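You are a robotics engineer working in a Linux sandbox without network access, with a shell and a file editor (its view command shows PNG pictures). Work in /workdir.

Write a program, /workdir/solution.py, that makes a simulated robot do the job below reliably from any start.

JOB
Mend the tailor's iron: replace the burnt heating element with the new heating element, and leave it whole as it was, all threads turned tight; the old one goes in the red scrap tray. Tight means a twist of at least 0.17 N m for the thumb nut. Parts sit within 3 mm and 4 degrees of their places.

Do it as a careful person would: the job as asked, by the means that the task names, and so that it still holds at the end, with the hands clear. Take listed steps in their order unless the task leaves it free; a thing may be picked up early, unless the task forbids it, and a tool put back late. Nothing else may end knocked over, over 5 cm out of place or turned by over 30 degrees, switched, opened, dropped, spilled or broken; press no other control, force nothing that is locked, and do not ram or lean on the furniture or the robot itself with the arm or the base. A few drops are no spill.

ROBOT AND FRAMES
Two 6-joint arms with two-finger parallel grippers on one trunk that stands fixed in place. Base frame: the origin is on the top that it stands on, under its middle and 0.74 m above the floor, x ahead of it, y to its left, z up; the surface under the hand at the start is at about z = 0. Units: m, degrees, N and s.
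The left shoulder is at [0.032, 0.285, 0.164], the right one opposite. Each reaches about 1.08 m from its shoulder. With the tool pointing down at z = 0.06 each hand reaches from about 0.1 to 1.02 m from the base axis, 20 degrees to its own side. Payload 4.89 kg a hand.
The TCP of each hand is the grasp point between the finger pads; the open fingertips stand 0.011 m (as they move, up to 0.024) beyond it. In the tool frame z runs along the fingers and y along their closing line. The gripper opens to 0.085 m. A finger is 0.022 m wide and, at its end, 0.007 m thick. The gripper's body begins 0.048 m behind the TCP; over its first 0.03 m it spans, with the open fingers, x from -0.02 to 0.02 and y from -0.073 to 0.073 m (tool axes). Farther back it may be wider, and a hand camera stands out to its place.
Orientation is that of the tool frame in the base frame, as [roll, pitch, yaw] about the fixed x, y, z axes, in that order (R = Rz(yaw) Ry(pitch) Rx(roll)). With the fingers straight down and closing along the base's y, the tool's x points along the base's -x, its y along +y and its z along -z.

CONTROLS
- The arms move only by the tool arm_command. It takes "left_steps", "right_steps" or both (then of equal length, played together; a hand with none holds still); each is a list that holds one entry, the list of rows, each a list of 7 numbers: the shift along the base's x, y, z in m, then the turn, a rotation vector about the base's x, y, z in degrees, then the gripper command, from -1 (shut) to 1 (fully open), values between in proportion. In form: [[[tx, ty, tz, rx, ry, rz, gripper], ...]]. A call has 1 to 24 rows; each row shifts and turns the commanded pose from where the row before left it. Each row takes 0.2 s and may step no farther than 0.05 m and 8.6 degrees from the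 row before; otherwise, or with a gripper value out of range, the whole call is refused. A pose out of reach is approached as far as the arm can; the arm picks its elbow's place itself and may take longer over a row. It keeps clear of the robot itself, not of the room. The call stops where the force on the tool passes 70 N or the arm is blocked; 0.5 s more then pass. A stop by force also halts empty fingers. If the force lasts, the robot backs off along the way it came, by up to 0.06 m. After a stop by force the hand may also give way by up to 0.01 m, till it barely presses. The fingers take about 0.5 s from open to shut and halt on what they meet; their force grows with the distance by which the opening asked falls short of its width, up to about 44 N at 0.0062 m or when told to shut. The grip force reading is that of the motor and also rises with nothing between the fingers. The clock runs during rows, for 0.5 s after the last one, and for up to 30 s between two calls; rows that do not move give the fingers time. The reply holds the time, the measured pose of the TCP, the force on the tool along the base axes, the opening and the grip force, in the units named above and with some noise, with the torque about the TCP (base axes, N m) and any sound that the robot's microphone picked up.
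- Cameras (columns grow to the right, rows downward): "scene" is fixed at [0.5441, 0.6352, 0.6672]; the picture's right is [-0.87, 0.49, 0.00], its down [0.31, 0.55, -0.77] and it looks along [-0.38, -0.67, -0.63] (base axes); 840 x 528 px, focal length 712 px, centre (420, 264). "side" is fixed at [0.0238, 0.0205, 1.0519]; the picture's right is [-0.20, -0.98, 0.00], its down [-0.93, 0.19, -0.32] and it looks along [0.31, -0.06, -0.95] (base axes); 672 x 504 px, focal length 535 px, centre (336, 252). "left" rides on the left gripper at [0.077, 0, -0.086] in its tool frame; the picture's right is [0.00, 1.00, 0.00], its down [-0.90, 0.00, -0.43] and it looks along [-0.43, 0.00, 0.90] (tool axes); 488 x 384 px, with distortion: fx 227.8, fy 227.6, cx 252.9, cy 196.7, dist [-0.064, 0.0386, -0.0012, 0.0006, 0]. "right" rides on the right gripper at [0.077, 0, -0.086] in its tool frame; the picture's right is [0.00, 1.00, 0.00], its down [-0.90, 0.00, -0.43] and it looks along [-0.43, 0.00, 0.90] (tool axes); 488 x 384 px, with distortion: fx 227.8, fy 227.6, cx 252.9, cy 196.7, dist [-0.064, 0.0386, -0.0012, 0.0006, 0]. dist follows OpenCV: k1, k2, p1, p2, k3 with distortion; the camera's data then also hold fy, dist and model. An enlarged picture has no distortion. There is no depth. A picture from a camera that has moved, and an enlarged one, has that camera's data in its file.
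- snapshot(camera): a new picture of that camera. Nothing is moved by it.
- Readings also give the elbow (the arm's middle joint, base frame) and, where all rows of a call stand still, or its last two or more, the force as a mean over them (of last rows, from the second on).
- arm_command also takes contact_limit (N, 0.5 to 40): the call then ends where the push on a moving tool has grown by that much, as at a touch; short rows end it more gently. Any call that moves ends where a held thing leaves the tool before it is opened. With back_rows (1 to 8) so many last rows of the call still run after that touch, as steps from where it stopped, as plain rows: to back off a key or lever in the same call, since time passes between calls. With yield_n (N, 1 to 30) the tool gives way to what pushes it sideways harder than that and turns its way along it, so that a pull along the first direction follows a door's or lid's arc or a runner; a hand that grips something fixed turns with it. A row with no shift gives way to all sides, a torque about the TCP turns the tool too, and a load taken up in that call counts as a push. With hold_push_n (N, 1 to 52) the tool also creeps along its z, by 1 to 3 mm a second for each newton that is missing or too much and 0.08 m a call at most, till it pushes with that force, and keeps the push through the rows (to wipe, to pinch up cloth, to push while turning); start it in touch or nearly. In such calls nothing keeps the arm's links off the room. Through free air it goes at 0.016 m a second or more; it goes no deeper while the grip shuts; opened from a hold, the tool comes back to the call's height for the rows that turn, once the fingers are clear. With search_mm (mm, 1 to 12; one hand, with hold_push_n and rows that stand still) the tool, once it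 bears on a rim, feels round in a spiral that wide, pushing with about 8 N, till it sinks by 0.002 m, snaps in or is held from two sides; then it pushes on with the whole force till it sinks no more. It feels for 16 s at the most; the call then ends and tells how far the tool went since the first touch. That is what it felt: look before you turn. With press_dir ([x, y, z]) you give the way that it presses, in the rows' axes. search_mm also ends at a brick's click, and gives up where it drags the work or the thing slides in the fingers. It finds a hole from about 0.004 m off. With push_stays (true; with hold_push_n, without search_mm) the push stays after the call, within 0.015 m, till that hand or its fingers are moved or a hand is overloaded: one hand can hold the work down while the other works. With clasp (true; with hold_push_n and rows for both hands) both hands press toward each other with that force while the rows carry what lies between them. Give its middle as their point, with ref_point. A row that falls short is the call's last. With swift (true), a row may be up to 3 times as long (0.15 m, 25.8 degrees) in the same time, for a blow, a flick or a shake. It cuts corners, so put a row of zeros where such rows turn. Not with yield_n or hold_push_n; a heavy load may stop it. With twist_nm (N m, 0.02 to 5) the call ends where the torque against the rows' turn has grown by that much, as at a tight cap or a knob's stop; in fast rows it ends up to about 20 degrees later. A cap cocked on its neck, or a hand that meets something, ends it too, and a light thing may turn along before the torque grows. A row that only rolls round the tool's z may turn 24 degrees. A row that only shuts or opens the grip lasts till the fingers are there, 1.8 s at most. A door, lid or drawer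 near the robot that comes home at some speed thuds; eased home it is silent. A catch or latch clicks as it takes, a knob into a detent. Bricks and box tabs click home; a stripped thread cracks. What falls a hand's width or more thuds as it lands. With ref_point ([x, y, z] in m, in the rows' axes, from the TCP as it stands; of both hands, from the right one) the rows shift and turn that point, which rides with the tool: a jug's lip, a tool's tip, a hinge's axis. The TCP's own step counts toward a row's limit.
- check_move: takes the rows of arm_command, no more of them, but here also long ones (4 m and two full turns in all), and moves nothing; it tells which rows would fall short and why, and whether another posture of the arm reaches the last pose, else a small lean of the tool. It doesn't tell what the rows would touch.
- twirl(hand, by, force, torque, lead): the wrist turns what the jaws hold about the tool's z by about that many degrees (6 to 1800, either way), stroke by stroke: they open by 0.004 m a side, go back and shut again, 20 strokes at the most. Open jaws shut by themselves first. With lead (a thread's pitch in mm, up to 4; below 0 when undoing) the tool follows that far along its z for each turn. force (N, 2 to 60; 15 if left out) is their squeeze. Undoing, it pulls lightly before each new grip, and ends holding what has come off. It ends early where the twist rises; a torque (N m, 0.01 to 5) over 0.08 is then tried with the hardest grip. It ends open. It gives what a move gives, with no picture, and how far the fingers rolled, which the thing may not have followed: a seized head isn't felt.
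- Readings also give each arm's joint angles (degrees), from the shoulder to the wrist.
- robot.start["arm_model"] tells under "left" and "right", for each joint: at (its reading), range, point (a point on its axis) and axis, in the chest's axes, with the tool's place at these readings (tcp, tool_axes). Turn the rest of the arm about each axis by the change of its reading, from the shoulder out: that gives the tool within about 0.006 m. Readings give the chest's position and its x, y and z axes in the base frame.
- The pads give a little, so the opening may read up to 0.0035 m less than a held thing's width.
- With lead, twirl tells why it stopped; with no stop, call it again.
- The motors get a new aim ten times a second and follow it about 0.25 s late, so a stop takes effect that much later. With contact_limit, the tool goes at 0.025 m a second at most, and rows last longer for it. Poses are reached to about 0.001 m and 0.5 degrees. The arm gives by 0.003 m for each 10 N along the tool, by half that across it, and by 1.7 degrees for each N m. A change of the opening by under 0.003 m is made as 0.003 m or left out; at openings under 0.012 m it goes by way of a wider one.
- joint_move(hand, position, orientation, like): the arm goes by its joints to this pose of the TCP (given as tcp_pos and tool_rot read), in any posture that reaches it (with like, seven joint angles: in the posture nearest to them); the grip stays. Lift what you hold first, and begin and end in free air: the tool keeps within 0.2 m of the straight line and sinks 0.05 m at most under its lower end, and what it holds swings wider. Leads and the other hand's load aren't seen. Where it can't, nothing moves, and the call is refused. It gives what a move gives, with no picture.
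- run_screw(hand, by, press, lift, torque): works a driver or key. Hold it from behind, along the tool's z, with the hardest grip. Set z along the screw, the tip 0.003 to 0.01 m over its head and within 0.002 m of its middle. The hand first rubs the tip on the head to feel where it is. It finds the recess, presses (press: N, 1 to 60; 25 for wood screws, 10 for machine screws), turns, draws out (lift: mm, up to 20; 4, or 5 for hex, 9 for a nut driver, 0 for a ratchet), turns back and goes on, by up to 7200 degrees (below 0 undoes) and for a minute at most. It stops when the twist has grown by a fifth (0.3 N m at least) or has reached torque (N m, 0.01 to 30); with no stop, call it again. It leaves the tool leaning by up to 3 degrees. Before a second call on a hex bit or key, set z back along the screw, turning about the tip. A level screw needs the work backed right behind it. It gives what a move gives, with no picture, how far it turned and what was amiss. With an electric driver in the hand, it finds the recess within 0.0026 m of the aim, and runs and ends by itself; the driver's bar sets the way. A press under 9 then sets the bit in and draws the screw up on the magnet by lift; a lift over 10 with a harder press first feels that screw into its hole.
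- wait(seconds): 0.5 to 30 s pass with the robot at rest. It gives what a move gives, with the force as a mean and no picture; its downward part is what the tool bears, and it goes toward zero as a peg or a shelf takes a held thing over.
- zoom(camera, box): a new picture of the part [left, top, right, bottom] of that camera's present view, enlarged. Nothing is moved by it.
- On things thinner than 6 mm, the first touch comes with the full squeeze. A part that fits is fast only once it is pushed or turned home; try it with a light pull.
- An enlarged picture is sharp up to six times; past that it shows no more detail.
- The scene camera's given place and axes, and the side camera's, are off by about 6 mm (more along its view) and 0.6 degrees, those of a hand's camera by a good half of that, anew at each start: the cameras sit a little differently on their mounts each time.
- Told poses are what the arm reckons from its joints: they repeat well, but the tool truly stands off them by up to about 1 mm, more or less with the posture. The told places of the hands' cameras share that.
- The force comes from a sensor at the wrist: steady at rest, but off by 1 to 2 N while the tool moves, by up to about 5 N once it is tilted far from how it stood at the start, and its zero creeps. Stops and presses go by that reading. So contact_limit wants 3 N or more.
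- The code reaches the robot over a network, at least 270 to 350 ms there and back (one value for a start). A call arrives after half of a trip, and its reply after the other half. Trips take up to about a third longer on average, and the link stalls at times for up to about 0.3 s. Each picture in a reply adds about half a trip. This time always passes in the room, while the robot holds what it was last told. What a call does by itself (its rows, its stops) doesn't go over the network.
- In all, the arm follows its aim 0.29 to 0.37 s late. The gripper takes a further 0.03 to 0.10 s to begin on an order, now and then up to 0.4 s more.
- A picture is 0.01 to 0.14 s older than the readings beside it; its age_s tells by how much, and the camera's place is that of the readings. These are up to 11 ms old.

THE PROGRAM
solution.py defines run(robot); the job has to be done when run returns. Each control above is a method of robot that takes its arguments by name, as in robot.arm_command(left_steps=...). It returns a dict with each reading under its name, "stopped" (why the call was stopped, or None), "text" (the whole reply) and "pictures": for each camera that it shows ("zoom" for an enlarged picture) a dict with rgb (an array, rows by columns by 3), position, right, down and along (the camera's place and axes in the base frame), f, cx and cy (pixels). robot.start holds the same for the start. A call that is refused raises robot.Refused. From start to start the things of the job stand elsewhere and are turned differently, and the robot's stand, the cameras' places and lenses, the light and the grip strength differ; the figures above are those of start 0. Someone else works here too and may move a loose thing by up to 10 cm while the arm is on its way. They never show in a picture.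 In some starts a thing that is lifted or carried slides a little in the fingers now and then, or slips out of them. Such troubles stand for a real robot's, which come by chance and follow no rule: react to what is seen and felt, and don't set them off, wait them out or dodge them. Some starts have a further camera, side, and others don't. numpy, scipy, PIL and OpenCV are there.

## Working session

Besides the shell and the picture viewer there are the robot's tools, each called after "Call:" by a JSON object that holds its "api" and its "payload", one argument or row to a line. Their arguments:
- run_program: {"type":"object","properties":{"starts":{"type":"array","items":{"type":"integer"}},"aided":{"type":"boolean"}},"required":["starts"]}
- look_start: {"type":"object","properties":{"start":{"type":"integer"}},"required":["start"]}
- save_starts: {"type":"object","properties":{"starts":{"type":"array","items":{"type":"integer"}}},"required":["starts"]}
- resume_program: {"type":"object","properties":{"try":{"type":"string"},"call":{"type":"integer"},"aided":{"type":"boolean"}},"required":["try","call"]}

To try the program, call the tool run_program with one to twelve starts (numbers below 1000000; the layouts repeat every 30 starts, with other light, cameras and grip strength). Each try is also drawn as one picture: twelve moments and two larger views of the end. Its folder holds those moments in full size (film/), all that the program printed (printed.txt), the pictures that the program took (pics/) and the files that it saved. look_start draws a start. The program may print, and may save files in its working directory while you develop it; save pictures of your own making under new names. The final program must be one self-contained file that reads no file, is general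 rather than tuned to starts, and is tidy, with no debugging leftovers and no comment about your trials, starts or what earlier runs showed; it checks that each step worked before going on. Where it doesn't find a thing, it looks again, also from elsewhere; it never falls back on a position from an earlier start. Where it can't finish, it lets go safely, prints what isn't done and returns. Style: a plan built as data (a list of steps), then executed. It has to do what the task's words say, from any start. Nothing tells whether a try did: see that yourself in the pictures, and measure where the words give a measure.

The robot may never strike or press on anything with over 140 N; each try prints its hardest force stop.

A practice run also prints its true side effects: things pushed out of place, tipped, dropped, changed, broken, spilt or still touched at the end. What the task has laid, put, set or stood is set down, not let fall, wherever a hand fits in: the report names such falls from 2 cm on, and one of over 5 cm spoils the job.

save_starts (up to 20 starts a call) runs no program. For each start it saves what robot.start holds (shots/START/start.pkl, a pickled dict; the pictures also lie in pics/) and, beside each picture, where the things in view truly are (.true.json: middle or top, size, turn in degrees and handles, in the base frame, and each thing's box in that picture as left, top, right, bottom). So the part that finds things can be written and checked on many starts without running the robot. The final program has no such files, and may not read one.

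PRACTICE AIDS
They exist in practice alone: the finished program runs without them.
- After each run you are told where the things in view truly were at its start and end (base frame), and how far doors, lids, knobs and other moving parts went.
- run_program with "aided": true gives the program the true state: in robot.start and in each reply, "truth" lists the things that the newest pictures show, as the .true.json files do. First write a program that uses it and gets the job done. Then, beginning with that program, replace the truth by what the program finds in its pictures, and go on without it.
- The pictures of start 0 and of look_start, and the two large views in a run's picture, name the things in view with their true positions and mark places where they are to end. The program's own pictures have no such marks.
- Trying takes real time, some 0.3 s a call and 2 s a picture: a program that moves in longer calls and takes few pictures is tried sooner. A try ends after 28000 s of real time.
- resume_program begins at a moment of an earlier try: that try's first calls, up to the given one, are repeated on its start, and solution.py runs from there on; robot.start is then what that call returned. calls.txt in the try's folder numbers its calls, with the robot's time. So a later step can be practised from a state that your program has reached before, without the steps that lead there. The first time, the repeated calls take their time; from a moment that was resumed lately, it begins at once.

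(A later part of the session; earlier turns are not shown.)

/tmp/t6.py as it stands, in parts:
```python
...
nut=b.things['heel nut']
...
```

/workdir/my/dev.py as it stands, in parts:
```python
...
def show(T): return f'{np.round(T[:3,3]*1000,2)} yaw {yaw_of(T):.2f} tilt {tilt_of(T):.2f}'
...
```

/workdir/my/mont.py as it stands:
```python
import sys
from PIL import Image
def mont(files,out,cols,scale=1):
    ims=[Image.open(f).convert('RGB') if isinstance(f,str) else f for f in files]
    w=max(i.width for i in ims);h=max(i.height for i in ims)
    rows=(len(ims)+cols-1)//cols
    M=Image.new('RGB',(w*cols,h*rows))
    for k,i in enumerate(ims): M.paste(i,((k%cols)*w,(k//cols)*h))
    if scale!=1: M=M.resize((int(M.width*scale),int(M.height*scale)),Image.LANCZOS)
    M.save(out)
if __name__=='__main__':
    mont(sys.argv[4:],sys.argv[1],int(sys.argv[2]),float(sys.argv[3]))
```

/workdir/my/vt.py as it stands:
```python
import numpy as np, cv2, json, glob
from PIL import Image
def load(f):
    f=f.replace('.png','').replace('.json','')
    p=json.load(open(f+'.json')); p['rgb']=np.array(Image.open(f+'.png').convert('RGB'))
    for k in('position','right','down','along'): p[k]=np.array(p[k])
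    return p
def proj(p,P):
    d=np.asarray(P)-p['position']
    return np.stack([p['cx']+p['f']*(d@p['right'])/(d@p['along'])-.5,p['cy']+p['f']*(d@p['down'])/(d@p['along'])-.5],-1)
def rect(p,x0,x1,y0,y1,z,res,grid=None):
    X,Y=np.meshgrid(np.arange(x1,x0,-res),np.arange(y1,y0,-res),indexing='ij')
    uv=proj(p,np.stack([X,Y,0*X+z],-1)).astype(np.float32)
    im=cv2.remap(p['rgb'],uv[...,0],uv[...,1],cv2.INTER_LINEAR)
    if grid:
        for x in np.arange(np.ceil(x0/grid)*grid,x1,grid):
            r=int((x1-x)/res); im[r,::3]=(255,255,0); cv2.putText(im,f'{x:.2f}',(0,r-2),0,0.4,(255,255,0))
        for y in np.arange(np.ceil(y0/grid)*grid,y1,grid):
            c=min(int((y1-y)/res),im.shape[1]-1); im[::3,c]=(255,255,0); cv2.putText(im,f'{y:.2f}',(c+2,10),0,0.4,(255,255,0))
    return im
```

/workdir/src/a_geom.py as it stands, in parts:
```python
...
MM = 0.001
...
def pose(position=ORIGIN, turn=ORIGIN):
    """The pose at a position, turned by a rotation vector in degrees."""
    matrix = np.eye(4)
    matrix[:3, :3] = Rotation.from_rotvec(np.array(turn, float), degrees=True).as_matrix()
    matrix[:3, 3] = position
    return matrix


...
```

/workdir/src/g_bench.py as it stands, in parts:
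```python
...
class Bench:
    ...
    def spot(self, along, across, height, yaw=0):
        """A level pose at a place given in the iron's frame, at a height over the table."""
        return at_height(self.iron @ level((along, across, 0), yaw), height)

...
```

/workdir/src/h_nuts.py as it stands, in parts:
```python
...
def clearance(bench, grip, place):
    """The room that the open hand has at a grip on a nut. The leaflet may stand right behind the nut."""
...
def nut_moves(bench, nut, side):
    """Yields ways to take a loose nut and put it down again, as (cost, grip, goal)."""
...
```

```bash
cd /workdir; cat src/g_*.py src/h_*.py
```

```text
# ------------------------------------------------------------------ the bench and basic skills

CARRY_HEIGHT = SOLE_TOP + STUD_TOP + 15 * MM   # of a carried part's underside
HOVER = 0.152                                  # a TCP height that clears the iron's handle
STANDOFF = 0.1                                 # how far the hand stands back before and after a grip
FINGERTIPS = 23 * MM                           # beyond the TCP
LANE = 0.07                                    # beyond this, across the iron, the leaflet may stand


@dataclass(eq=False)
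class Thing:
    part: Part
    side: str                        # the hand that fits it
    seat: np.ndarray                 # where it belongs, in the iron's frame
    place: np.ndarray = None         # where it was last seen or held
    home: np.ndarray = None          # where it is set aside
    tried: list = field(default_factory=list)   # the tool's poses at earlier grips on it


@dataclass(frozen=True)
class Grip:
    thing: Thing
    tool: np.ndarray                 # the tool's pose in the part's frame
    width: float
    slack: float                     # how much wider the fingers open to come and go


class Bench:
    """The two hands and what is known of where things are."""

    def __init__(self, robot):
        self.hands = {side: Hand(robot, side) for side in ("left", "right")}
        self.things = {"heel nut": Thing(NUT, "left", level((-STUD_X * MM, 0, DECK), 180)),
                       "tip nut": Thing(NUT, "right", level((STUD_X * MM, 0, DECK), 0)),
                       "hood": Thing(HOOD, "left", pose()),
                       "burnt element": Thing(BURNT, "left", pose()),
                       "new element": Thing(NEW, "right", pose())}
        self.working = self.iron = self.tray = None
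        self.attempt = 0

    def use(self, side):
        """The hand of that side, with the other one out of its way."""
        if self.working != side:
            self.hands["left" if side == "right" else "right"].withdraw()
            self.working = side
        return self.hands[side]

    def hand_near(self, point):
        return self.use("left" if point[1] >= (0 if self.iron is None else self.iron[1, 3]) else "right")

    def spot(self, along, across, height, yaw=0):
        """A level pose at a place given in the iron's frame, at a height over the table."""
        return at_height(self.iron @ level((along, across, 0), yaw), height)

    def local(self, place):
        """How far along and across the iron a pose lies."""
        return carry(inverse(self.iron), place[:3, 3])[:2]

    def seat(self, thing):
        return self.iron @ thing.seat

    def other_nut(self, nut):
        return next(other for other in self.things.values() if other.part is NUT and other is not nut)

    def overlooks(self, near):
        """Yields a hand, its wide picture and the point under it: at a place, then all around it."""
        near = near[:3, 3] * (X + Y) + 0.04 * min(self.attempt, 1) * heading(140 * self.attempt)
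        for x, y in sorted(product((0, 1, -1), (0, 1, -1, 2, -2)), key=lambda step: np.hypot(*step)):
            point = near + 0.17 * np.array([x, y, 0])
            if 0.05 < point[0] < 0.7:
                hand = self.hand_near(point)
                yield hand, hand.overlook(point), point


def grip_on(thing, tip_height, width, slack, yaw=0.0, lean=0.0):
    """A grip with the fingertips at a height over the part's underside."""
    tips = tip_height + 11 * MM * np.sin(np.radians(abs(lean)))
    return Grip(thing, backed(tool_down(tips * Z, yaw, lean), FINGERTIPS), width, slack)


def inspect(hand, part, guess, spread=None, drops=(0,)):
    """The exact pose of a part from where the hand is, or None if it is not near the guess."""
    view = hand.look(carry(guess, 0.012 * Z), part.radius * 0.8 + 8 * MM)
    place, score = refine([view], part, guess, spread or part.spread, drops)
    return place if is_shown(view, part, place, score) else None


def way_down(hand, tool):
    """The stops that lead to above a grip, and those that lead down into it."""
    back = backed(tool, STANDOFF)
    return hand.way_to(at_height(back, max(back[2, 3], HOVER))), [back, tool]


def reach_down(hand, grip, place):
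    """Comes down till the open fingers are on both sides of the part."""
    over, down = way_down(hand, place @ grip.tool)
    hand.go(*over, opening=grip.width + grip.slack)
    if hand.feel(down, 5):
        raise Trouble(f"the fingers met something beside the {grip.thing.part.name}")


def take(hand, grip, place):
    reach_down(hand, grip, place)
    hand.set_opening(0)
    if not -6 * MM < hand.width - grip.width < 4 * MM:
        raise Trouble(f"the fingers did not shut on the {grip.thing.part.name}")
    hand.grip = grip


def held_place(hand):
    return hand.tool @ inverse(hand.grip.tool)


def bring(hand, places, force=10, stride=0.018):
    """Carries the held part by way of the given poses, feeling for anything in its way."""
    if hand.feel([place @ hand.grip.tool for place in places], force, stride):
        raise Trouble(f"the {hand.grip.thing.part.name} met something on its way")
    hand.settle()


def lift(hand, height):
    bring(hand, [at_height(hand.aim @ inverse(hand.grip.tool), height)], 14, 4 * MM)


def way_over(bench, start, goal, height):
    """The poses by which a part goes to above a goal: along the lane, and turning only at the end."""
    stops = [start, goal]
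    if flat_gap(start, goal) > 0.15:
        stops[1:1] = [bench.spot(along, min(across, LANE), 0) for along, across in map(bench.local, stops)]
    return [at_height(place, height) for place in
            [*(shifted(start, (stop - start)[:3, 3]) for stop in stops), goal]]


def measure_grip(hand, spread=(3 * MM, 3 * MM, 4 * MM, 4, 4, 3)):
    """Sets the grip right by where the camera sees the held part, which may have slid down."""
    part = hand.grip.thing.part
    place = inspect(hand, part, held_place(hand), spread, (0, 6 * MM, 12 * MM))
    if place is None:
        raise Trouble(f"the {part.name} is not seen in the hand")
    hand.grip = replace(hand.grip, tool=inverse(place) @ hand.tool)


def let_go(hand):
    grip = hand.grip
    grip.thing.place, hand.grip = held_place(hand), None
    hand.set_opening(grip.width + grip.slack)
    hand.go(shifted(hand.aim, STANDOFF * Z))


def set_down(hand, place):
    """Lowers the held part, which hovers over a place, till it bears on something, and lets go."""
    tool = place @ hand.grip.tool
    if not (hand.feel([shifted(tool, 14 * MM * Z)], 4, 4 * MM)
            or hand.feel([shifted(tool, -12 * MM * Z)], 3, 1.5 * MM)):
        raise Trouble(f"nothing is felt under the {hand.grip.thing.part.name}")
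    let_go(hand)


def recover(hand):
    """Puts down what the fingers still hold, right where it is, and lifts the hand clear."""
    if hand.grip:
        hand.grip.thing.place, hand.grip = held_place(hand), None
    with suppress(Trouble):
        hand.set_opening(hand.opening)
        if hand.holds():
            hand.feel([at_height(hand.aim, 0.01)], 4, 2 * MM)
    if hand.holds():
        hand.set_opening(min(hand.width + 10 * MM, OPEN))
    hand.go(at_height(hand.aim, max(hand.aim[2, 3], 0.22)))


# ------------------------------------------------------------------ room for the hand near a nut
# Blocks are rows of (x from, x to, |y| from, |y| to, top) in millimetres.

def blocks_under(outline, margin, top):
    xs, halves = np.array(outline).T
    return [(x, x + 8, -99, np.interp(x + 4, xs, halves) + margin, top) for x in np.arange(xs[0], xs[-1], 8)]


IRON_BLOCKS = np.array([
    (-999, 999, -999, 999, 0), (-999, 999, 420, 999, 999),                   # table and wall
    (-133, 163, -99, 75, 12), (-130, -112, -99, 40, 23), (-90, -27, 57, 72, 23),
    (60, 87, 44, 62, 23), (148, 163, -99, 20, 23),                           # board and cradle
    (-128, -104, -99, 20, 52), (-60, 60, -99, 15, 125),                      # socket and handle
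    *blocks_under(SOLE, 0, 34), *blocks_under(PLATE, 4, 62)])
STUD_BLOCKS = np.array([(x - 3, x + 3, -99, 3, 74) for x in (-STUD_X, STUD_X)])
TRAY_BLOCKS = np.array([(-145, 145, -99, 75, 4), (-145, 145, 69, 75, 28),
                        (-145, -139, -99, 75, 28), (139, 145, -99, 75, 28)])
NUT_BLOCKS = np.array([(-12, 12, -99, 12, 20)])


@cache
def hand_points(half):
    """Points of the fingers, links, body, wrist and camera in the tool's frame, at half an opening."""
    boxes = [((-11, 11), (half, half + 7.5), (-12, 23)), ((-14, 14), (half, half + 28), (-48, -12)),
             ((-20, 20), (0, half + 45), (-75, -48)), ((-55, 55), (0, 55), (-280, -110)),
             ((60, 100), (0, 22), (-105, -65))]
    points = np.array([point for box in boxes for point in product(*(np.linspace(*ends, 4) for ends in box))])
    return np.vstack([points, points * (1, -1, 1)]) * MM


def room(points, frame, blocks):
    """How many millimetres the points keep from the blocks of a frame; heights count double."""
    x, y, z = carry(inverse(frame), points).T[..., None] / MM
    x0, x1, y0, y1, top = blocks.T
    return np.max([x0 - x, x - x1, y0 - abs(y), abs(y) - y1, 2 * (z - top)], axis=0).min()


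def clearance(bench, grip, place):
    """The room that the open hand has at a grip on a nut. The leaflet may stand right behind the nut."""
    points = carry(place @ grip.tool, hand_points(round((grip.width + grip.slack) / 2 / MM)))
    board = bench.spot(0, 0, 0)
    _, across, height = carry(inverse(board), points).T
    leaflet = max(bench.local(place)[1] + 0.018, 0.115) + 0.51 * height
    return min(np.min(leaflet - across) / MM, room(points, board, IRON_BLOCKS),
               room(points, board, STUD_BLOCKS), room(points, bench.tray, TRAY_BLOCKS),
               room(points, pose(bench.other_nut(grip.thing).place[:3, 3]), NUT_BLOCKS))


# ------------------------------------------------------------------ the thumb nuts

SWING = 90                  # degrees a stroke; the handle leaves no room for more
RISE = 1 * MM * SWING / 360
NUT_WIDTH, NUT_HEIGHT, NUT_SLACK = 0.024, 0.018, 8 * MM
NUT_CARRY, OVER_HANDLE = 0.095, 0.14
SNUG, FIRM = 0.21, 0.32     # N m


def nut_grip(nut):
    return grip_on(nut, 3.5 * MM, NUT_WIDTH, NUT_SLACK)


def middle_of(place):
    return carry(place, NUT_MIDDLE * Z)


def may_lie_at(bench, place):
    """Whether a nut at this pose is neither inside the iron nor up in the air."""
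    free = room([middle_of(place)], bench.spot(0, 0, 0), IRON_BLOCKS)
    return 5 < free and (free < 40 or place[2, 3] < 0.05)


def identify_nut(bench, views, guess):
    """The pose of a nut that lies near the guess in whatever way, from two pictures, or None."""
    fits = [fit_pose(views, NUT.edges, start, NUT.spread, 6 * MM)
            for start in [guess, *candidates(views, NUT, guess[:3, 3], 0.03, 2)]]
    fits = [(place, score) for place, score in fits
            if may_lie_at(bench, place) and any(has_colour(view, NUT, place) for view in views)]
    if not fits:
        return None
    place, spread = best_of(fits)[0], NUT.spread
    if tilt_of(place) < 15:
        place, spread = pose(middle_of(place) - NUT_MIDDLE * Z), (*spread[:3], 0, 0, 0)
    place, score = refine(views, NUT, place, spread)
    as_expected = tilt_of(place) < 1 and flat_gap(place, guess) < 4 * MM
    return place if score > (0.42 if as_expected else 0.55) else None


def examine(bench, guess):
    """Looks closely from two sides for a nut near the guess. Returns its pose, or None."""
    hand, (along, across) = bench.hand_near(guess[:3, 3]), bench.local(guess)
    outward = yaw_of(bench.iron) + np.degrees(np.arctan2(across, along - np.clip(along, -0.06, 0.06)))
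    height = 0.31 if across > 0.11 and along > -0.3 else HOVER
    views = []
    for yaw in (outward - 70, outward + 70):
        hand.hover((*guess[:2, 3], height), yaw)
        views.append(hand.look(guess[:3, 3], 0.04))
    return identify_nut(bench, views, guess)


def nut_guesses(bench, nut):
    if nut.place[2, 3] < SOLE_TOP + STUD_TOP:
        yield nut.place
    for hand, _, point in bench.overlooks(nut.place):
        places = locate(hand.look(point, 0.15), NUT, point, 0.12)
        yield from [place for place in places if flat_gap(place, bench.other_nut(nut).place) > 0.018][:3]


def find_nut(bench, nut):
    for guess in nut_guesses(bench, nut):
        place = examine(bench, guess)
        if place is not None and gap(place, guess)[0] > 0.015:
            place = examine(bench, place)
        if place is not None and flat_gap(place, bench.other_nut(nut).place) > 0.012:
            nut.place = place
            return
    raise Trouble("the thumb nut is nowhere to be seen")


def is_at(nut, place, radius):
    """Whether the nut stands upright within a radius of a place, or on the stud above it."""
    return (tilt_of(nut.place) < 20 and flat_gap(nut.place, place) < radius
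            and -4 * MM < (nut.place - place)[2, 3] < 9 * MM)


def nut_way(bench, start, goal):
    alongs = [bench.local(place)[0] for place in (start, goal)]
    height = OVER_HANDLE if min(alongs) < 0.085 and max(alongs) > -0.085 else NUT_CARRY
    return way_over(bench, start, goal, height + NUT_MIDDLE * (1 - start[2, 2]))


def move_held_nut(bench, hand, goal):
    way = nut_way(bench, hand.aim @ inverse(hand.grip.tool), goal)
    lift(hand, way[0][2, 3])
    bring(hand, way)


def nut_goal(bench, grip, side, lean):
    """Where a nut is put: at its home, or as nearly upright as the left hand can turn it."""
    nut = grip.thing
    spot, leans = nut.home, [lean]
    if side == "left" and tilt_of(nut.place) > 20:
        spot, leans = bench.things["hood"].home, range(0, 61, 10)
    lying = min((tool_down(ORIGIN, yaw_of(spot), lean) @ inverse(grip.tool) for lean in leans),
                key=lambda lying: tilt_of(lying) // 5)
    return shifted(lying, spot[:3, 3] + 0.01 * Z - middle_of(lying))


def nut_moves(bench, nut, side):
    """Yields ways to take a loose nut and put it down again, as (cost, grip, goal)."""
    middle, axis = middle_of(nut.place), nut.place[:3, 2]
    bearing = np.degrees(np.arctan2(axis[1], axis[0]))
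    for yaw, lean, depth, aside in product(range(0, 360, 15), (0, 20, -25), (5.5, 1, -4.5), (0, 6, -6)):
        tool = backed(tool_down(middle, bearing + yaw, lean) @ pose((aside * MM, 0, depth * MM)), FINGERTIPS)
        skew = min(abs(tool[:3, 1] @ axis), 1)
        if skew * (1 - skew) < 0.2:
            width = NUT_WIDTH * np.sqrt(1 - skew ** 2) + NUT_HEIGHT * skew
            grip = Grip(nut, inverse(nut.place) @ tool, width, NUT_SLACK)
            goal = nut_goal(bench, grip, side, lean)
            cramped = 5 - min(clearance(bench, grip, nut.place), 5)
            repeats = sum(np.all(np.less(gap(tool, other), (7 * MM, 20))) for other in nut.tried)
            yield (2 * cramped + 8 * repeats + 30 * skew * (1 - skew) + tilt_of(goal) / 15
                   + abs(lean) / 20 + abs(aside) / 5 - depth / 4), grip, goal


def take_loose_nut(bench, nut):
    """Takes the nut by the best grip that a hand can reach. Returns the hand and the goal."""
    for side in sorted(bench.hands, key=lambda side: tilt_of(nut.place) < 20 and side != nut.side):
        hand = bench.use(side)
        for _, grip, goal in sorted(nut_moves(bench, nut, side), key=lambda move: move[0])[:60]:
            over, down = way_down(hand, nut.place @ grip.tool)
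            onward = [place @ grip.tool for place in (*nut_way(bench, nut.place, goal), goal)]
            if hand.reaches(over + down + onward):
                nut.tried.append(down[-1])
                take(hand, grip, nut.place)
                return hand, goal
    raise Trouble("the thumb nut lies out of reach")


def rolled(tool, angle):
    """The tool turned about its axis, anticlockwise as seen from above."""
    return tool @ pose(turn=-angle * Z)


def roll(tool, angle, rows):
    return [rolled(tool, angle * row / rows) for row in range(1, rows + 1)]


def regrip(hand, tool, press=0.0):
    """Opens, rolls back to the given pose, grips the nut again and presses it down a little."""
    back = roll(hand.aim, wrap(yaw_of(tool) - yaw_of(hand.aim)), 5)
    hand.follow([hand.aim, *back, tool, tool, shifted(tool, -press * Z)], [NUT_WIDTH + NUT_SLACK] * 7 + [0, 0])


def pull(hand, distance, before=()):
    """The downward force on the hand, after the given poses and a rise by a distance."""
    start = before[-1] if before else hand.aim
    hand.follow([*before] + [shifted(start, distance * Z)] * 3)
    return -hand.force[2]


def take_on_stud(bench, nut, height):
    """Grips the nut on its stud as if its foot stood at a height. Returns the hand and its pose."""
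    hand, place = bench.use(nut.side), level((*nut.place[:2, 3], height), yaw_of(bench.seat(nut)))
    take(hand, nut_grip(nut), place)
    return hand, place @ hand.grip.tool


def unscrew(bench, nut):
    """Undoes the nut stroke by stroke till a light pull lifts it. Returns the hand that holds it."""
    hand, tool = take_on_stud(bench, nut, max(nut.place[2, 3], SOLE_TOP + DECK))
    regrip(hand, tool)
    at_rest = pull(hand, 0)
    for stroke in range(45):
        regrip(hand, rolled(shifted(tool, stroke * RISE * Z), -SWING / 2))
        held_back = pull(hand, 1.5 * MM + RISE, roll(hand.aim, SWING, 4)) - at_rest
        if held_back < 1.2 and pull(hand, 2 * MM) - at_rest < 2.5:
            return hand
    raise Trouble("the thumb nut does not come off")


def turn_in(hand, tool, twist):
    """Makes a stroke of tightening. Returns whether the nut withstood the twist."""
    regrip(hand, rolled(tool, SWING / 2), 0.7 * MM)
    return bool(hand.follow(roll(hand.aim, -SWING, 15), twist_nm=twist))


def screw_tight(bench, nut):
    """Turns the nut down till it is snug, then firm, and proves that it withstands a twist."""
    hand, tool = take_on_stud(bench, nut, SOLE_TOP + DECK)
    for _ in range(45):
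        if turn_in(hand, tool, SNUG):
            turn_in(hand, tool, FIRM)
            if turn_in(hand, tool, SNUG):
                let_go(hand)
                return
    raise Trouble("the thumb nut does not get tight")


def park_nut(bench, nut):
    """Moves a nut that has just been seen, from its stud or from anywhere, till it stands at home."""
    for _ in range(6):
        if is_at(nut, nut.home, 6 * MM):
            return
        if is_at(nut, bench.seat(nut), 4 * MM):
            hand, goal = unscrew(bench, nut), nut.home
        else:
            hand, goal = take_loose_nut(bench, nut)
        move_held_nut(bench, hand, goal)
        set_down(hand, goal)
        find_nut(bench, nut)
    raise Trouble("the thumb nut does not come to stand upright")


def find_stud(hand, seat):
    """The seat of a nut, set right by a close look at its stud."""
    view = hand.look(carry(seat, 0.01 * Z), 0.012)
    place, score = best_of(fit_pose([view], stud_edges, seat @ pose((x * MM, y * MM, 0)), UPRIGHT, 1.2 * MM)
                           for x, y in product(range(-3, 4), repeat=2))
    if score < 0.4:
        raise Trouble("the stud is not seen")
    return place


def put_on_stud(bench, nut):
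    """Takes the nut from its home and sets it over the plain end of its stud."""
    hand, seat = bench.use(nut.side), bench.seat(nut)
    take(hand, nut_grip(nut), level((*nut.place[:2, 3], nut.home[2, 3]), yaw_of(nut.home)))
    move_held_nut(bench, hand, seat)
    for aside in (0, 1.2, -1.2):
        measure_grip(hand, (2 * MM, 1 * MM, 3 * MM, 0, 0, 0))
        bring(hand, [at_height(seat, NUT_CARRY)])
        goal = find_stud(hand, seat) @ pose(aside * MM * X)
        measure_grip(hand, (2 * MM, 1 * MM, 3 * MM, 0, 0, 0))
        bring(hand, [at_height(goal, NUT_CARRY), shifted(goal, 16 * MM * Z)], 4, 3 * MM)
        hand.feel([goal @ hand.grip.tool], 3, 1 * MM)
        if held_place(hand)[2, 3] < SOLE_TOP + STUD_TOP - 3 * MM:
            let_go(hand)
            return
        lift(hand, NUT_CARRY)
    move_held_nut(bench, hand, nut.home)
    set_down(hand, nut.home)
    raise Trouble("the thumb nut does not go over its stud")
```

```bash
cd /workdir; cat src/i_*.py; cat my/debug.py; cat my/dev.py; cat /tmp/t6.py
```

```text
# ------------------------------------------------------------------ hood and elements

def find_part(bench, thing):
    for _, view, point in bench.overlooks(thing.place):
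        for place in locate(view, thing.part, point, 0.25, [thing.place]):
            thing.place = place
            return
    raise Trouble(f"the {thing.part.name} is nowhere to be seen")


def grips_on(thing):
    """The hood is taken by its handle, an element by the ends or the sides of its terminal block."""
    if thing.part is HOOD:
        return [grip_on(thing, 0.06, 0.028, 0.024, yaw, lean) for lean, yaw in product((0, 15), (180, 0))]
    return [grip_on(thing, 6 * MM, 0.036 if yaw % 180 else 0.022, 0.018, yaw, lean)
            for lean, yaw in product((0, 15, 30), (-90, 90, 0, 180))]


def part_way(bench, start, goal):
    return way_over(bench, level(start[:3, 3], yaw_of(start)), goal, CARRY_HEIGHT)


def choose_grip(bench, thing, goal):
    """Finds the part and a grip that takes it to the goal, with the camera away from the leaflet."""
    find_part(bench, thing)
    hand = bench.use(thing.side)
    for grip in sorted(grips_on(thing), key=lambda grip: (thing.place @ grip.tool)[0, 0] > 0.3):
        over, down = way_down(hand, thing.place @ grip.tool)
        onward = [place @ grip.tool for place in (*part_way(bench, thing.place, goal), goal)]
        if hand.reaches(over + down + onward):
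            return hand, grip
    raise Trouble(f"the {thing.part.name} lies out of reach")


def pick_up(hand, grip):
    """Looks at the part from close by, takes it and lifts it clear of the studs."""
    thing = grip.thing
    for _ in range(3):
        hand.travel(backed(thing.place @ grip.tool, STANDOFF), grip.width + grip.slack)
        guess, place = thing.place, inspect(hand, thing.part, thing.place)
        if place is None:
            break
        thing.place = place
        if gap(place, guess)[0] < 6 * MM:
            take(hand, grip, place)
            lift(hand, CARRY_HEIGHT + thing.part.radius * np.linalg.norm(place[2, :2]))
            measure_grip(hand)
            return
    raise Trouble(f"the {thing.part.name} is not where it was")


def put_aside(bench, hand):
    """Sets the held part down at its home."""
    thing = hand.grip.thing
    bring(hand, part_way(bench, held_place(hand), thing.home))
    measure_grip(hand)
    bring(hand, [at_height(thing.home, CARRY_HEIGHT)])
    set_down(hand, thing.home)
    place = inspect(hand, thing.part, thing.home)
    if place is None:
        raise Trouble(f"the {thing.part.name} is not where it was put")
    thing.place = place


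def measure_studs(bench, hand, grip):
    """Sets the iron's pose right, as seen from where the hand will bring a part to it."""
    hand.travel(at_height(bench.iron @ grip.tool, 0.19))
    views = [hand.look(bench.iron[:3, 3], 0.12)]
    iron, score = fit_pose(views, sole_edges, bench.iron, (3 * MM, 3 * MM, 0, 0, 0, 1.5), 5 * MM)
    if score > 0.5:
        bench.iron = iron


def press_home(bench, hand):
    """Lowers the held part till it bears on something. Returns how far above its seat it is seen."""
    hand.feel([shifted(bench.iron, -7 * MM * Z) @ hand.grip.tool], 8, 2 * MM)
    measure_grip(hand)
    return held_place(hand)[2, 3] - SOLE_TOP


def wiggle(hand):
    middle = shifted(hand.aim, -1 * MM * Z)
    hand.follow([shifted(middle, 3 * MM * way) for way in (X, -X, Y, -Y, ORIGIN) for _ in range(3)])


def lower_on_studs(bench, hand):
    """Lowers the held part, which hovers over the iron, onto the studs. Returns whether it is home."""
    for _ in range(3):
        measure_grip(hand)
        bring(hand, [at_height(bench.iron, height) for height in (CARRY_HEIGHT, CARRY_HEIGHT - 8 * MM)])
        short = press_home(bench, hand)
        for _ in range(2):
            if 1 * MM < short < 0.03:
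                wiggle(hand)
                short = press_home(bench, hand)
        if short < 3 * MM:
            return True
        lift(hand, CARRY_HEIGHT)
    return False


def is_in_tray(bench, thing):
    """Looks at the tray and the element, and tells whether the one lies within the other."""
    find_tray(bench)
    find_part(bench, thing)
    outline = carry(inverse(bench.tray) @ thing.place, mirrored(PLATE, 0)[:, :3])
    return np.all(np.abs(outline) < (0.147, 0.077, 0.025))


# ------------------------------------------------------------------ the steps

def clear_hands(bench):
    for hand in bench.hands.values():
        hand.withdraw()


def find_iron(bench):
    for _, view, point in bench.overlooks(pose((0.28, 0, 0))):
        for iron in locate(view, CLOSED_IRON, point, 0.3):
            bench.iron = level((*iron[:2, 3], SOLE_TOP), yaw_of(iron))
            return
    raise Trouble("the iron is nowhere to be seen")


def calibrate(bench, nut):
    """Finds how a hand's camera truly sits, by rolling it about that hand's nut at two heights."""
    hand, seat = bench.use(nut.side), bench.seat(nut)
    hand.table_colour = hand.overlook(seat[:3, 3]).table_colour
    views = []
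    for height, yaws, radius in ((0.30, (-85, 0, 85), 0.11), (HOVER, (85, 0, -85), 0.06)):
        for yaw in yaws:
            hand.hover((*seat[:2, 3], height), yaw_of(seat) + yaw + 5 * bench.attempt)
            views.append(hand.look(carry(seat, -0.4 * radius * X), radius))
    lens_fix, iron, score = np.eye(4), bench.iron, 0.0
    for reach in (9 * MM, 4 * MM):
        terms = [(view, CLOSED_IRON.edges, lambda p, view=view: inverse(
            view.told @ lens_fix @ pose(p[:3], p[3:6])) @ iron @ pose(p[6:9], p[9:])) for view in views]
        values, score = fit(terms, [4 * MM] * 3 + [0.4] * 3 + [5 * MM, 5 * MM, 0, 0.1, 0.1, 2], reach)
        lens_fix, iron = lens_fix @ pose(values[:3], values[3:6]), iron @ pose(values[6:9], values[9:])
    if score < CLOSED_IRON.least_score:
        find_iron(bench)
        raise Trouble(f"the {nut.side} camera's pictures of the iron do not agree")
    hand.lens_fix, bench.iron = lens_fix, level(iron[:3, 3], yaw_of(iron))


def find_tray(bench):
    for _, view, point in bench.overlooks(bench.spot(-0.26, 0.05, 0)):
        tray = locate_tray(view, point)
        if tray is not None:
            bench.tray = tray
            return
    raise Trouble("the scrap tray is nowhere to be seen")


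def choose_homes(bench):
    """Notes where the parts are now, and picks free places to set the nuts and the hood aside."""
    for thing in bench.things.values():
        thing.place = bench.spot(0.3, 0.02, 0) if thing.part is NEW else bench.seat(thing)
    spots_left = [bench.spot(-0.16, 0, 0, 180), bench.spot(0.132, 0.055, BOARD_TOP, -90),
                  bench.spot(0.132, -0.055, BOARD_TOP, 90)]
    for nut in (bench.things["tip nut"], bench.things["heel nut"]):
        spots_left.sort(key=lambda spot: (clearance(bench, nut_grip(nut), spot) < 3,
                                          round(flat_gap(spot, nut.place), 1)))
        nut.home = spots_left.pop(0)
    bench.things["hood"].home = bench.spot(-0.38, np.clip(bench.local(bench.tray)[1] + 0.235, 0.28, 0.35), 0)


def remove_nut(bench, nut):
    find_nut(bench, nut)
    park_nut(bench, nut)


def remove_part(bench, thing):
    hand, grip = choose_grip(bench, thing, thing.home)
    pick_up(hand, grip)
    put_aside(bench, hand)


def scrap(bench, thing):
    find_tray(bench)
    thing.home = (level((*bench.tray[:2, 3], TRAY_FLOOR), 180 + wrap(2 * yaw_of(bench.tray)) / 2)
                  @ pose(-15 * MM * X))
    remove_part(bench, thing)
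    if not is_in_tray(bench, thing):
        raise Trouble(f"the {thing.part.name} does not lie within the tray")


def keep_scrapped(bench, thing):
    if not is_in_tray(bench, thing):
        scrap(bench, thing)


def fit_part(bench, thing):
    hand, grip = choose_grip(bench, thing, bench.iron)
    thing.home = thing.place if thing.home is None else thing.home
    if flat_gap(thing.place, bench.iron) > 0.15:
        measure_studs(bench, hand, grip)
    pick_up(hand, grip)
    bring(hand, part_way(bench, held_place(hand), bench.iron))
    if not lower_on_studs(bench, hand):
        put_aside(bench, hand)
        raise Trouble(f"the {thing.part.name} does not go over the studs")
    let_go(hand)
    place = inspect(hand, thing.part, bench.iron)
    if place is None or np.any(np.greater(gap(place, bench.iron), (3 * MM, 3))):
        raise Trouble(f"the {thing.part.name} does not lie on its seat")


def fit_nut(bench, nut):
    find_nut(bench, nut)
    if not is_at(nut, bench.seat(nut), 4 * MM):
        park_nut(bench, nut)
        put_on_stud(bench, nut)
        find_nut(bench, nut)
    if not is_at(nut, bench.seat(nut), 4 * MM):
        raise Trouble("the thumb nut did not stay on its stud")
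    screw_tight(bench, nut)
    find_nut(bench, nut)
    if nut.place[2, 3] > SOLE_TOP + DECK + 2 * MM:
        park_nut(bench, nut)
        raise Trouble("the thumb nut jammed before it was down")


PLAN = [
    ("make room to look", clear_hands),
    ("find the iron", find_iron),
    ("calibrate the right camera", calibrate, "tip nut"),
    ("calibrate the left camera", calibrate, "heel nut"),
    ("find the scrap tray", find_tray),
    ("choose places for the parts", choose_homes),
    ("take off the heel nut", remove_nut, "heel nut"),
    ("take off the tip nut", remove_nut, "tip nut"),
    ("take off the hood", remove_part, "hood"),
    ("put the burnt element in the tray", scrap, "burnt element"),
    ("put in the new element", fit_part, "new element"),
    ("put on the hood", fit_part, "hood"),
    ("screw on the heel nut", fit_nut, "heel nut"),
    ("screw on the tip nut", fit_nut, "tip nut"),
    ("see that the burnt element is still in the tray", keep_scrapped, "burnt element"),
    ("take the hands clear", clear_hands),
]
ATTEMPTS = 10


def perform(robot, bench, title, action, *names):
    """Takes a step, again and again if need be. Returns whether it worked."""
    for attempt in range(ATTEMPTS):
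        bench.attempt = attempt
        try:
            action(bench, *(bench.things[name] for name in names))
            return True
        except (Trouble, robot.Refused) as trouble:
            print(f"{title}: {trouble}")
        if bench.working:
            with suppress(Trouble, robot.Refused):
                recover(bench.hands[bench.working])
    return False


def run(robot):
    bench = Bench(robot)
    for index, step in enumerate(PLAN):
        if not perform(robot, bench, *step):
            with suppress(Trouble, robot.Refused):
                clear_hands(bench)
            print("Not done:", "; ".join(title for title, *_ in PLAN[index:]))
            return
    print("The iron is mended.")


# ================================================================== DEV ONLY
import pickle as _pk, json as _js, traceback as _tb, time as _tm
def _sh(T): return 'None' if T is None else f'{np.round(T[:3,3]*1e3,1).tolist()} y{yaw_of(T):.1f} t{tilt_of(T):.1f}'
def _shn(T): return 'None' if T is None else f'mid{np.round(carry(T,NUT_MIDDLE*Z)*1e3,1).tolist()} t{tilt_of(T):.0f} b{np.degrees(np.arctan2(T[1,2],T[0,2])):.0f}'
class _Robot:
    def __init__(s,r): s._r=r; s.start=r.start; s.Refused=r.Refused; s.n=0; s.troubles=0; s.log=open('log.txt','w'); s.t=0; s.seen=set()
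    def news(s,t):
        k=(t['name'],tuple(t['centre']),t['yaw'],t['tilt']); r=k not in s.seen; s.seen.add(k); return r
    def say(s,*a): print(*a,file=s.log,flush=True)
    def __getattr__(s,name):
        f=getattr(s._r,name)
        def call(**k):
            s.n+=1
            if s.n>_MAXCALLS: raise _Stop()
            try: st=f(**k)
            except s.Refused as e: s.say(s.n,'REFUSED',name,e,str(k)[:300]); raise
            s.t=st.get('time',s.t)
            if name=='arm_command':
                h='left' if 'left_steps' in k else 'right'; R=np.array(k[h+'_steps'][0])
                ex=[l[:150] for l in st['text'].split('\n') if l and not l.startswith(('left_','right_','chest','time','stopped','stops so','hardest')) and 'joints allow' not in l]
                s.say(s.n,st['time'],h[0],len(R),'d',np.round(R[:,:3].sum(0)*1e3,1).tolist(),round(R[:,5].sum()),{a:b for a,b in k.items() if 'steps' not in a} or '','->',np.round(np.array(st[h+'_tcp_pos'])*1e3,1).tolist(),st[h+'_tool_rot'],'F',st[h+'_force'],'T',st[h+'_wrist_torque'],'w',st[h+'_gripper_width'],'j6',st[h+'_joint angles'][-1],(st['stopped'] or '').replace(' hand','').replace('the force on the tool changed by as much as was asked','touch').replace('the commanded pose','cmd').replace('stopped in ','')[:90],ex or '')
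            elif name=='check_move': s.say(s.n,name,st['text'][:200].replace('\n',' '))
            else: s.say(s.n,name,k,' '.join(f"[{t['name'].split()[t['name'][0] in 'its']} {[round(c*1e3) for c in t['centre']]} {t['yaw']:.0f} {t['tilt']}]" for t in st.get('truth',[]) if 'centre' in t and s.news(t)))
            return st
        return call
_R=None
def _wrap(name,fmt):
    f=globals()[name]
    def g(*a,**k):
        r=f(*a,**k); _R.say('   #',name,fmt(r,*a,**k)); return r
    globals()[name]=g
def _meta(**k): open('meta.jsonl','a').write(_js.dumps(k)+'\n')
_ref0=refine
def refine(v,p,g,*a,**k):
    r=_ref0(v,p,g,*a,**k)
    for w in v: _meta(n=w.n,part=p.name,T=r[0].tolist(),guess=g.tolist(),s=r[1])
    _R.say('   # refine',p.name,(_shn if p is NUT else _sh)(r[0]),f's{r[1]:.2f} guess',(_shn if p is NUT else _sh)(g)); return r
_wrap('locate',lambda r,v,p,*a,**k:f'{p.name} {len(r)} hits')
_wrap('locate_tray',lambda r,*a,**k:_sh(r))
_wrap('identify_nut',lambda r,*a,**k:_shn(r))
_mg0=measure_grip
def measure_grip(h,*a,**k):
    g=h.grip; _mg0(h,*a,**k); _R.say('   # measure_grip',g.thing.part.name,'moved',_sh(g.tool@inverse(h.grip.tool)))
_wrap('measure_studs',lambda r,b,*a,**k:_sh(b.iron))
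_wrap('find_stud',lambda r,h,g,**k:_sh(r)+' guess '+_sh(g))
_wrap('take_loose_nut',lambda r,b,n:f'{r[0].side} clearance {clearance(b,r[0].grip,n.place):.1f} tool {_sh(n.tried[-1])} goal {_shn(r[1])}')
_look0=Hand.look
def _look(h,*a,**k):
    v=_look0(h,*a,**k); v.n=_R.n; _meta(n=v.n,fix=h.lens_fix.tolist(),w=h.width,tool=h.tool.tolist(),tc=v.table_colour.tolist()); return v
Hand.look=_look
_run0=run
_RESUME=None
_DROPS={}
_bring0=bring
def bring(hand,places,*a,**k):
    "practice only: lets the part fall on its way, to exercise the recovery"
    left=_DROPS.get(_R.step)
    if left and len(places)>2:
        share=left.pop(0)
        if share is not None:
            way=hand.route([p@hand.grip.tool for p in places],stride=0.005)
            way=[hand.aim]+way; d=np.cumsum([0]+[gap(x,y)[0] for x,y in zip(way,way[1:])])
            stop=way[min(int(np.searchsorted(d,share*d[-1])),len(way)-1)]
            hand.go(stop); g=hand.grip; hand.grip=None; _R.say('   # DROP at',_sh(hand.tool@inverse(g.tool)))
            hand.follow([hand.aim]*5,[g.width+.012]*3+[0,0]); hand.grip=g
            hand.set_opening(0)
    return _bring0(hand,places,*a,**k)
def _dump(b):
    return dict(b={k:v for k,v in vars(b).items() if k not in('hands','things')},t={n:{k:v for k,v in vars(t).items() if k!='part'} for n,t in b.things.items()},
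                h={n:{k:(None if k=='grip' else v) for k,v in vars(h).items() if k not in('robot','lens')} for n,h in b.hands.items()})
def run(robot):
    global _R,PLAN,Bench,Hand
    _R=_Robot(robot); plan=[]
    if _SETUP: _SETUP(robot)
    for i,(name,action,*args) in enumerate(PLAN):
        def act(b,*a,i=i,name=name,action=action):
            _R.step=i; _R.say('=====',i,name,'call',_R.n,'attempt',b.attempt)
            open(f'state{i}_{_R.n}.pkl','wb').write(_pk.dumps(_dump(b)))
            try: action(b,*a)
            except Trouble as e:
                _R.say('!!!!!',e); print(f'[{_R.n}]',end=' '); _R.troubles+=1
                if _R.troubles>_MAXTROUBLE: print(e); raise _Stop()
                raise
            except Exception: _R.say(_tb.format_exc()); raise
            if action is calibrate:
                F=b.hands[a[0].side].lens_fix; _R.say('   # fix',np.round(F[:3,3]*1e3,2),np.round(turn_between(np.eye(4),F),2),_sh(b.iron))
        plan.append((name,act,*args))
    if _RESUME:
        first,blob,n0=_RESUME; st=_pk.loads(blob); plan=plan[first:]; _R.n=n0
        def init(h,robot,side):
            vars(h).update(st['h'][side]); h.robot=robot; h.lens=dict(rgb=np.zeros((384,488,3)),f=227.8,cx=252.9,cy=196.7)
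        Hand.__init__=init
        def Bench(robot,B=Bench):
            b=B(robot); vars(b).update(st['b'])
            for n,d in st['t'].items(): vars(b.things[n]).update(d)
            return b
    PLAN=plan[:_STOP]
    try: _run0(_R)
    except _Stop: print('DEV STOP')
    print('calls',_R.n,'time',_R.t,'MB',__import__('resource').getrusage(0).ru_maxrss//1000)
_STOP=None
_SETUP=None
class _Stop(BaseException): pass
_MAXCALLS=800
_MAXTROUBLE=4
import sys,glob,json
from PIL import Image
for _f in sorted(glob.glob('/workdir/src/[a-i]_*.py')): exec(compile(open(_f).read(),_f,'exec'))
from vt import load
from mont import mont
def draw(view,model,T,scale=2,im=None,col=(0,255,0)):
    if im is None: im=cv2.resize(view.rgb.astype(np.uint8),None,fx=scale,fy=scale,interpolation=cv2.INTER_CUBIC)
    e=model(carry(inverse(T),view.camera[:3,3])); px=view.project(carry(T,e[:,:3])); ok=view.shows(px)
    for (u,v),o in zip((px+.5)*scale-.5,ok):
        if abs(u)<5000 and abs(v)<5000: cv2.circle(im,(int(round(u)),int(round(v))),1 if scale>1.5 else 0,col if o else (255,0,255),-1)
    return im
def top(view,T,x0,x1,y0,y1,z,res,grid=10):
    xs=np.arange(x0,x1,res); ys=np.arange(y1,y0,-res); A,B=np.meshgrid(xs,ys)
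    im=sample(view.rgb,view.project(carry(T,np.stack([A,B,0*A+z],-1)*MM))).astype(np.uint8)
    if grid:
        for x in np.arange(np.ceil(x0/grid)*grid,x1,grid):
            c=int(round((x-x0)/res)); im[::6,min(c,im.shape[1]-1)]=(0,255,0); cv2.putText(im,f'{x:.0f}',(c+1,10),0,0.35,(255,255,0))
        for y in np.arange(np.ceil(y0/grid)*grid,y1,grid):
            r=min(int(round((y1-y)/res)),im.shape[0]-1); im[r,::6]=(0,255,0); cv2.putText(im,f'{y:.0f}',(0,r-1),0,0.35,(255,255,0))
    return im
def save(ims,out,cols,scale=1): mont([Image.fromarray(i) for i in ims],out,cols,scale)
def show(T): return f'{np.round(T[:3,3]*1000,2)} yaw {yaw_of(T):.2f} tilt {tilt_of(T):.2f}'
def offsets(views,model,T,reach=1.5*MM,minm=0.3):
    "per matched point: model xyz(mm), back-projected xy at the model z (mm), view index"
    out=[]
    for k,v in enumerate(views):
        pl=inverse(v.camera)@T
        pts,found,nr,mer=match(v,model,pl,reach)
        if not len(pts): continue
        ok=mer>minm; C=inverse(pl); d=np.column_stack([(found-v.centre)/v.focal,np.ones(len(found))])@C[:3,:3].T
        q=C[:3,3]+d*((pts[:,2]-C[2,3])/d[:,2])[:,None]
        out.append(np.column_stack([pts/MM,q[:,:2]/MM,np.full(len(pts),k)])[ok])
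    return np.vstack(out)
import sys; sys.path.insert(0,'/workdir/my')
from pic import *
import pickle,time,resource
st=pickle.load(open(sorted(glob.glob(folder('025_start26')+'/state6_*.pkl'))[0],'rb')); b=Bench.__new__(Bench); vars(b).update(st['b'])
b.things={n:Thing(part={'hood':HOOD,'burnt element':BURNT,'new element':NEW}.get(n,NUT),**d) for n,d in st['t'].items()}
for n,t in b.things.items(): print(n,show(t.place),None if t.home is None else show(t.home))
nut=b.things['heel nut']
for n in ('heel nut','tip nut'): print(clearance(b,nut_grip(b.things[n]),b.things[n].home))
for name,P in (('side at board',b.spot(-.148,.045,.011,65)@pose(turn=90*Y)@pose(-9*MM*Z)),('upside down',b.spot(-.16,.14,.009)@pose(turn=180*Y)@pose(-9*MM*Z)),('upright beside hood',b.spot(0,.07,.012)),('side at turn place',b.spot(-.38,.3,.011,20)@pose(turn=90*Y)@pose(-9*MM*Z))):
    nut.place=P; t=time.time(); M=sorted(nut_moves(b,nut,'left'),key=lambda m:m[0]); print(name,len(M),time.time()-t)
    for c,g,goal in M[:3]: T=P@g.tool; print('   ',round(c,1),show(T),round(g.width,4),round(clearance(b,g,P),1),'goal',show(goal),'tool',show(goal@g.tool))
# burnt / hood located from wide views?
print(resource.getrusage(0).ru_maxrss/1e3)
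```

```bash
cd /workdir; cat my/pic.py; cat >> /tmp/t6.py <<'E'
P=b.spot(-.38,.3,.011,20)@pose(turn=90*Y)@pose(-9*MM*Z); nut.place=P
M=sorted(nut_moves(b,nut,'left'),key=lambda m:m[0])
for c,g,goal in [m for m in M if m[1].width>.0235][:8]: T=P@g.tool; print('   ',round(c,1),show(T),round(g.width,4),round(clearance(b,g,P),1),'goal',show(goal),'tool',show(goal@g.tool))
E
python3 /tmp/t6.py
```

```text
from dev import *
import re,os
def folder(r): return r if '/' in r else f'/workdir/runs/{r}'
def files(r):
    d=folder(r); calls=[int(l.split()[0]) for l in open(d+'/log.txt') if re.match(r'\d+ zoom',l)]
    fs=sorted(glob.glob(d+'/pics/*zoom.png')+glob.glob(d+'/*zoom.png'),key=lambda f:int(os.path.basename(f).split('_')[0]))
    return dict(zip(calls,fs[-len(calls):]))
def metas(r):
    f=folder(r)+'/meta.jsonl'; return [json.loads(l) for l in open(f)] if os.path.exists(f) else []
def view(r,n):
    m=[m for m in metas(r) if m['n']==n and 'fix' in m]
    return View(load(files(r)[n]),np.array(m[0]["fix"]),m[0]["w"],np.array(m[0]["tc"]) if m[0].get("tc") else None)
PARTS={p.name:p for p in list(globals().values()) if isinstance(p,Part)}
def overlay(r,n,scale=1):
    v=view(r,n); im=cv2.resize(v.rgb.astype(np.uint8),None,fx=scale,fy=scale)
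    for m in metas(r):
        if m['n']==n and m.get('part') in PARTS: draw(v,PARTS[m['part']].edges,np.array(m['T']),scale,im)
    cv2.putText(im,f'{r[-8:]} {n}',(2,12),0,.45,(255,255,0)); return im
if __name__=='__main__':
    a=sys.argv[1:]; cols=int(a.pop(0)); sc=float(a.pop(0)); ims=[]
    if os.path.exists('/tmp/m.png'): os.remove('/tmp/m.png')
    for x in a:
        if not x.isdigit(): r=x
        else: ims.append(overlay(r,int(x)))
    save(ims,'/tmp/m.png',cols,sc)
heel nut [332.07 -39.13  16.81] yaw 161.78 tilt 75.31 [290.69 191.96   0.  ] yaw 90.24 tilt 0.00
tip nut [291.77 -62.09  62.  ] yaw -89.76 tilt 0.00 [346.94 -99.8   12.  ] yaw -179.76 tilt 0.00
hood [291.37  31.96  26.  ] yaw -89.76 tilt 0.00 [590.52 413.24   0.  ] yaw -89.76 tilt 0.00
burnt element [291.37  31.96  26.  ] yaw -89.76 tilt 0.00 None
new element [ 312.65 -267.95    0.  ] yaw -89.76 tilt 0.00 None
6.999999999999992
6.999999999999993
side at board 432 1.8590126037597656
    6.8 [336.76 186.06  28.5 ] yaw 80.24 tilt 180.00 0.0236 6.0 goal [599.22 410.94  10.  ] yaw 165.24 tilt 90.00 tool [590.54 407.24  27.5 ] yaw -89.76 tilt 180.00
    7.1 [335.74 180.15  38.5 ] yaw 65.24 tilt 180.00 0.018 7.0 goal [599.52 413.28  10.  ] yaw -179.76 tilt 90.00 tool [590.52 413.24  37.5 ] yaw -89.76 tilt 180.00
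    7.4 [335.74 180.15  38.5 ] yaw 50.24 tilt 180.00 0.0236 7.0 goal [599.21 414.77   8.22] yaw -89.76 tilt 78.56 tool [590.43 434.3   27.68] yaw -89.76 tilt 130.00
upside down 648 2.343954086303711
    7.0 [430.69 192.55  26.5 ] yaw -179.76 tilt 180.00 0.024 4.8 goal [590.49 421.03  14.5 ] yaw -179.76 tilt 120.00 tool [590.45 428.39  18.75] yaw -89.76 tilt 120.00
    7.7 [421.39 192.51  28.94] yaw -179.76 tilt 155.00 0.024 4.8 goal [590.48 422.2   10.78] yaw -179.76 tilt 95.00 tool [590.44 432.29  21.  ] yaw -89.76 tilt 120.00
    8.1 [430.69 192.55  31.  ] yaw -179.76 tilt 180.00 0.024 4.8 goal [590.49 421.03  14.5 ] yaw -179.76 tilt 120.00 tool [590.44 432.29  21.  ] yaw -89.76 tilt 120.00
upright beside hood 648 2.054788827896118
    5.0 [374.54  32.26  39.62] yaw 180.00 tilt 160.00 0.024 3.5 goal [290.69 191.96   1.  ] yaw -179.51 tilt 0.00 tool [290.75 178.8   28.62] yaw 90.24 tilt 160.00
    5.1 [370.78  32.26  46.84] yaw 180.00 tilt 160.00 0.024 3.5 goal [290.69 191.96   1.  ] yaw -179.51 tilt 0.00 tool [290.73 182.55  35.84] yaw 90.24 tilt 160.00
    6.3 [376.42  32.26  44.79] yaw 180.00 tilt 160.00 0.024 3.5 goal [290.69 191.96   1.  ] yaw -179.51 tilt 0.00 tool [290.76 176.91  33.79] yaw 90.24 tilt 160.00
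side at turn place 432 1.614499568939209
    5.8 [584.12 411.16  28.5 ] yaw -159.76 tilt 180.00 0.018 6.0 goal [581.52 413.2   10.  ] yaw 0.24 tilt 90.00 tool [590.54 407.24  27.5 ] yaw -89.76 tilt 180.00
    6.2 [589.75 413.23  28.5 ] yaw -174.76 tilt 180.00 0.0236 4.7 goal [581.84 410.87  10.  ] yaw 15.24 tilt 90.00 tool [590.52 413.24  27.5 ] yaw -89.76 tilt 180.00
    6.7 [589.75 413.23  33.  ] yaw -174.76 tilt 180.00 0.0236 7.0 goal [581.84 410.87  10.  ] yaw 15.24 tilt 90.00 tool [590.52 413.24  32.  ] yaw -89.76 tilt 180.00
89.372
    6.2 [589.75 413.23  28.5 ] yaw -174.76 tilt 180.00 0.0236 4.7 goal [581.84 410.87  10.  ] yaw 15.24 tilt 90.00 tool [590.52 413.24  27.5 ] yaw -89.76 tilt 180.00
    6.7 [589.75 413.23  33.  ] yaw -174.76 tilt 180.00 0.0236 7.0 goal [581.84 410.87  10.  ] yaw 15.24 tilt 90.00 tool [590.52 413.24  32.  ] yaw -89.76 tilt 180.00
    6.8 [583.78 412.69  28.5 ] yaw -174.76 tilt 180.00 0.0236 10.7 goal [581.84 410.87  10.  ] yaw 15.24 tilt 90.00 tool [590.54 407.24  27.5 ] yaw -89.76 tilt 180.00
    7.4 [582.26 412.55  31.67] yaw 5.24 tilt 160.00 0.0236 9.3 goal [599.2  415.46   9.2 ] yaw -89.76 tilt 84.92 tool [590.46 427.38  26.85] yaw -89.76 tilt 140.00
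    7.9 [583.78 412.69  33.  ] yaw -174.76 tilt 180.00 0.0236 13.0 goal [581.84 410.87  10.  ] yaw 15.24 tilt 90.00 tool [590.54 407.24  32.  ] yaw -89.76 tilt 180.00
    8.0 [583.79 412.69  27.44] yaw 5.24 tilt 160.00 0.0236 4.1 goal [599.2  415.46   9.2 ] yaw -89.76 tilt 84.92 tool [590.47 424.49  23.41] yaw -89.76 tilt 140.00
    8.1 [589.75 413.23  38.5 ] yaw -174.76 tilt 180.00 0.0236 9.8 goal [581.84 410.87  10.  ] yaw 15.24 tilt 90.00 tool [590.52 413.24  37.5 ] yaw -89.76 tilt 180.00
    8.4 [580.49 412.38  30.94] yaw -174.76 tilt 155.00 0.0236 10.0 goal [581.83 411.09  10.98] yaw -89.76 tilt 96.28 tool [590.52 413.24  32.  ] yaw -89.76 tilt 180.00
```

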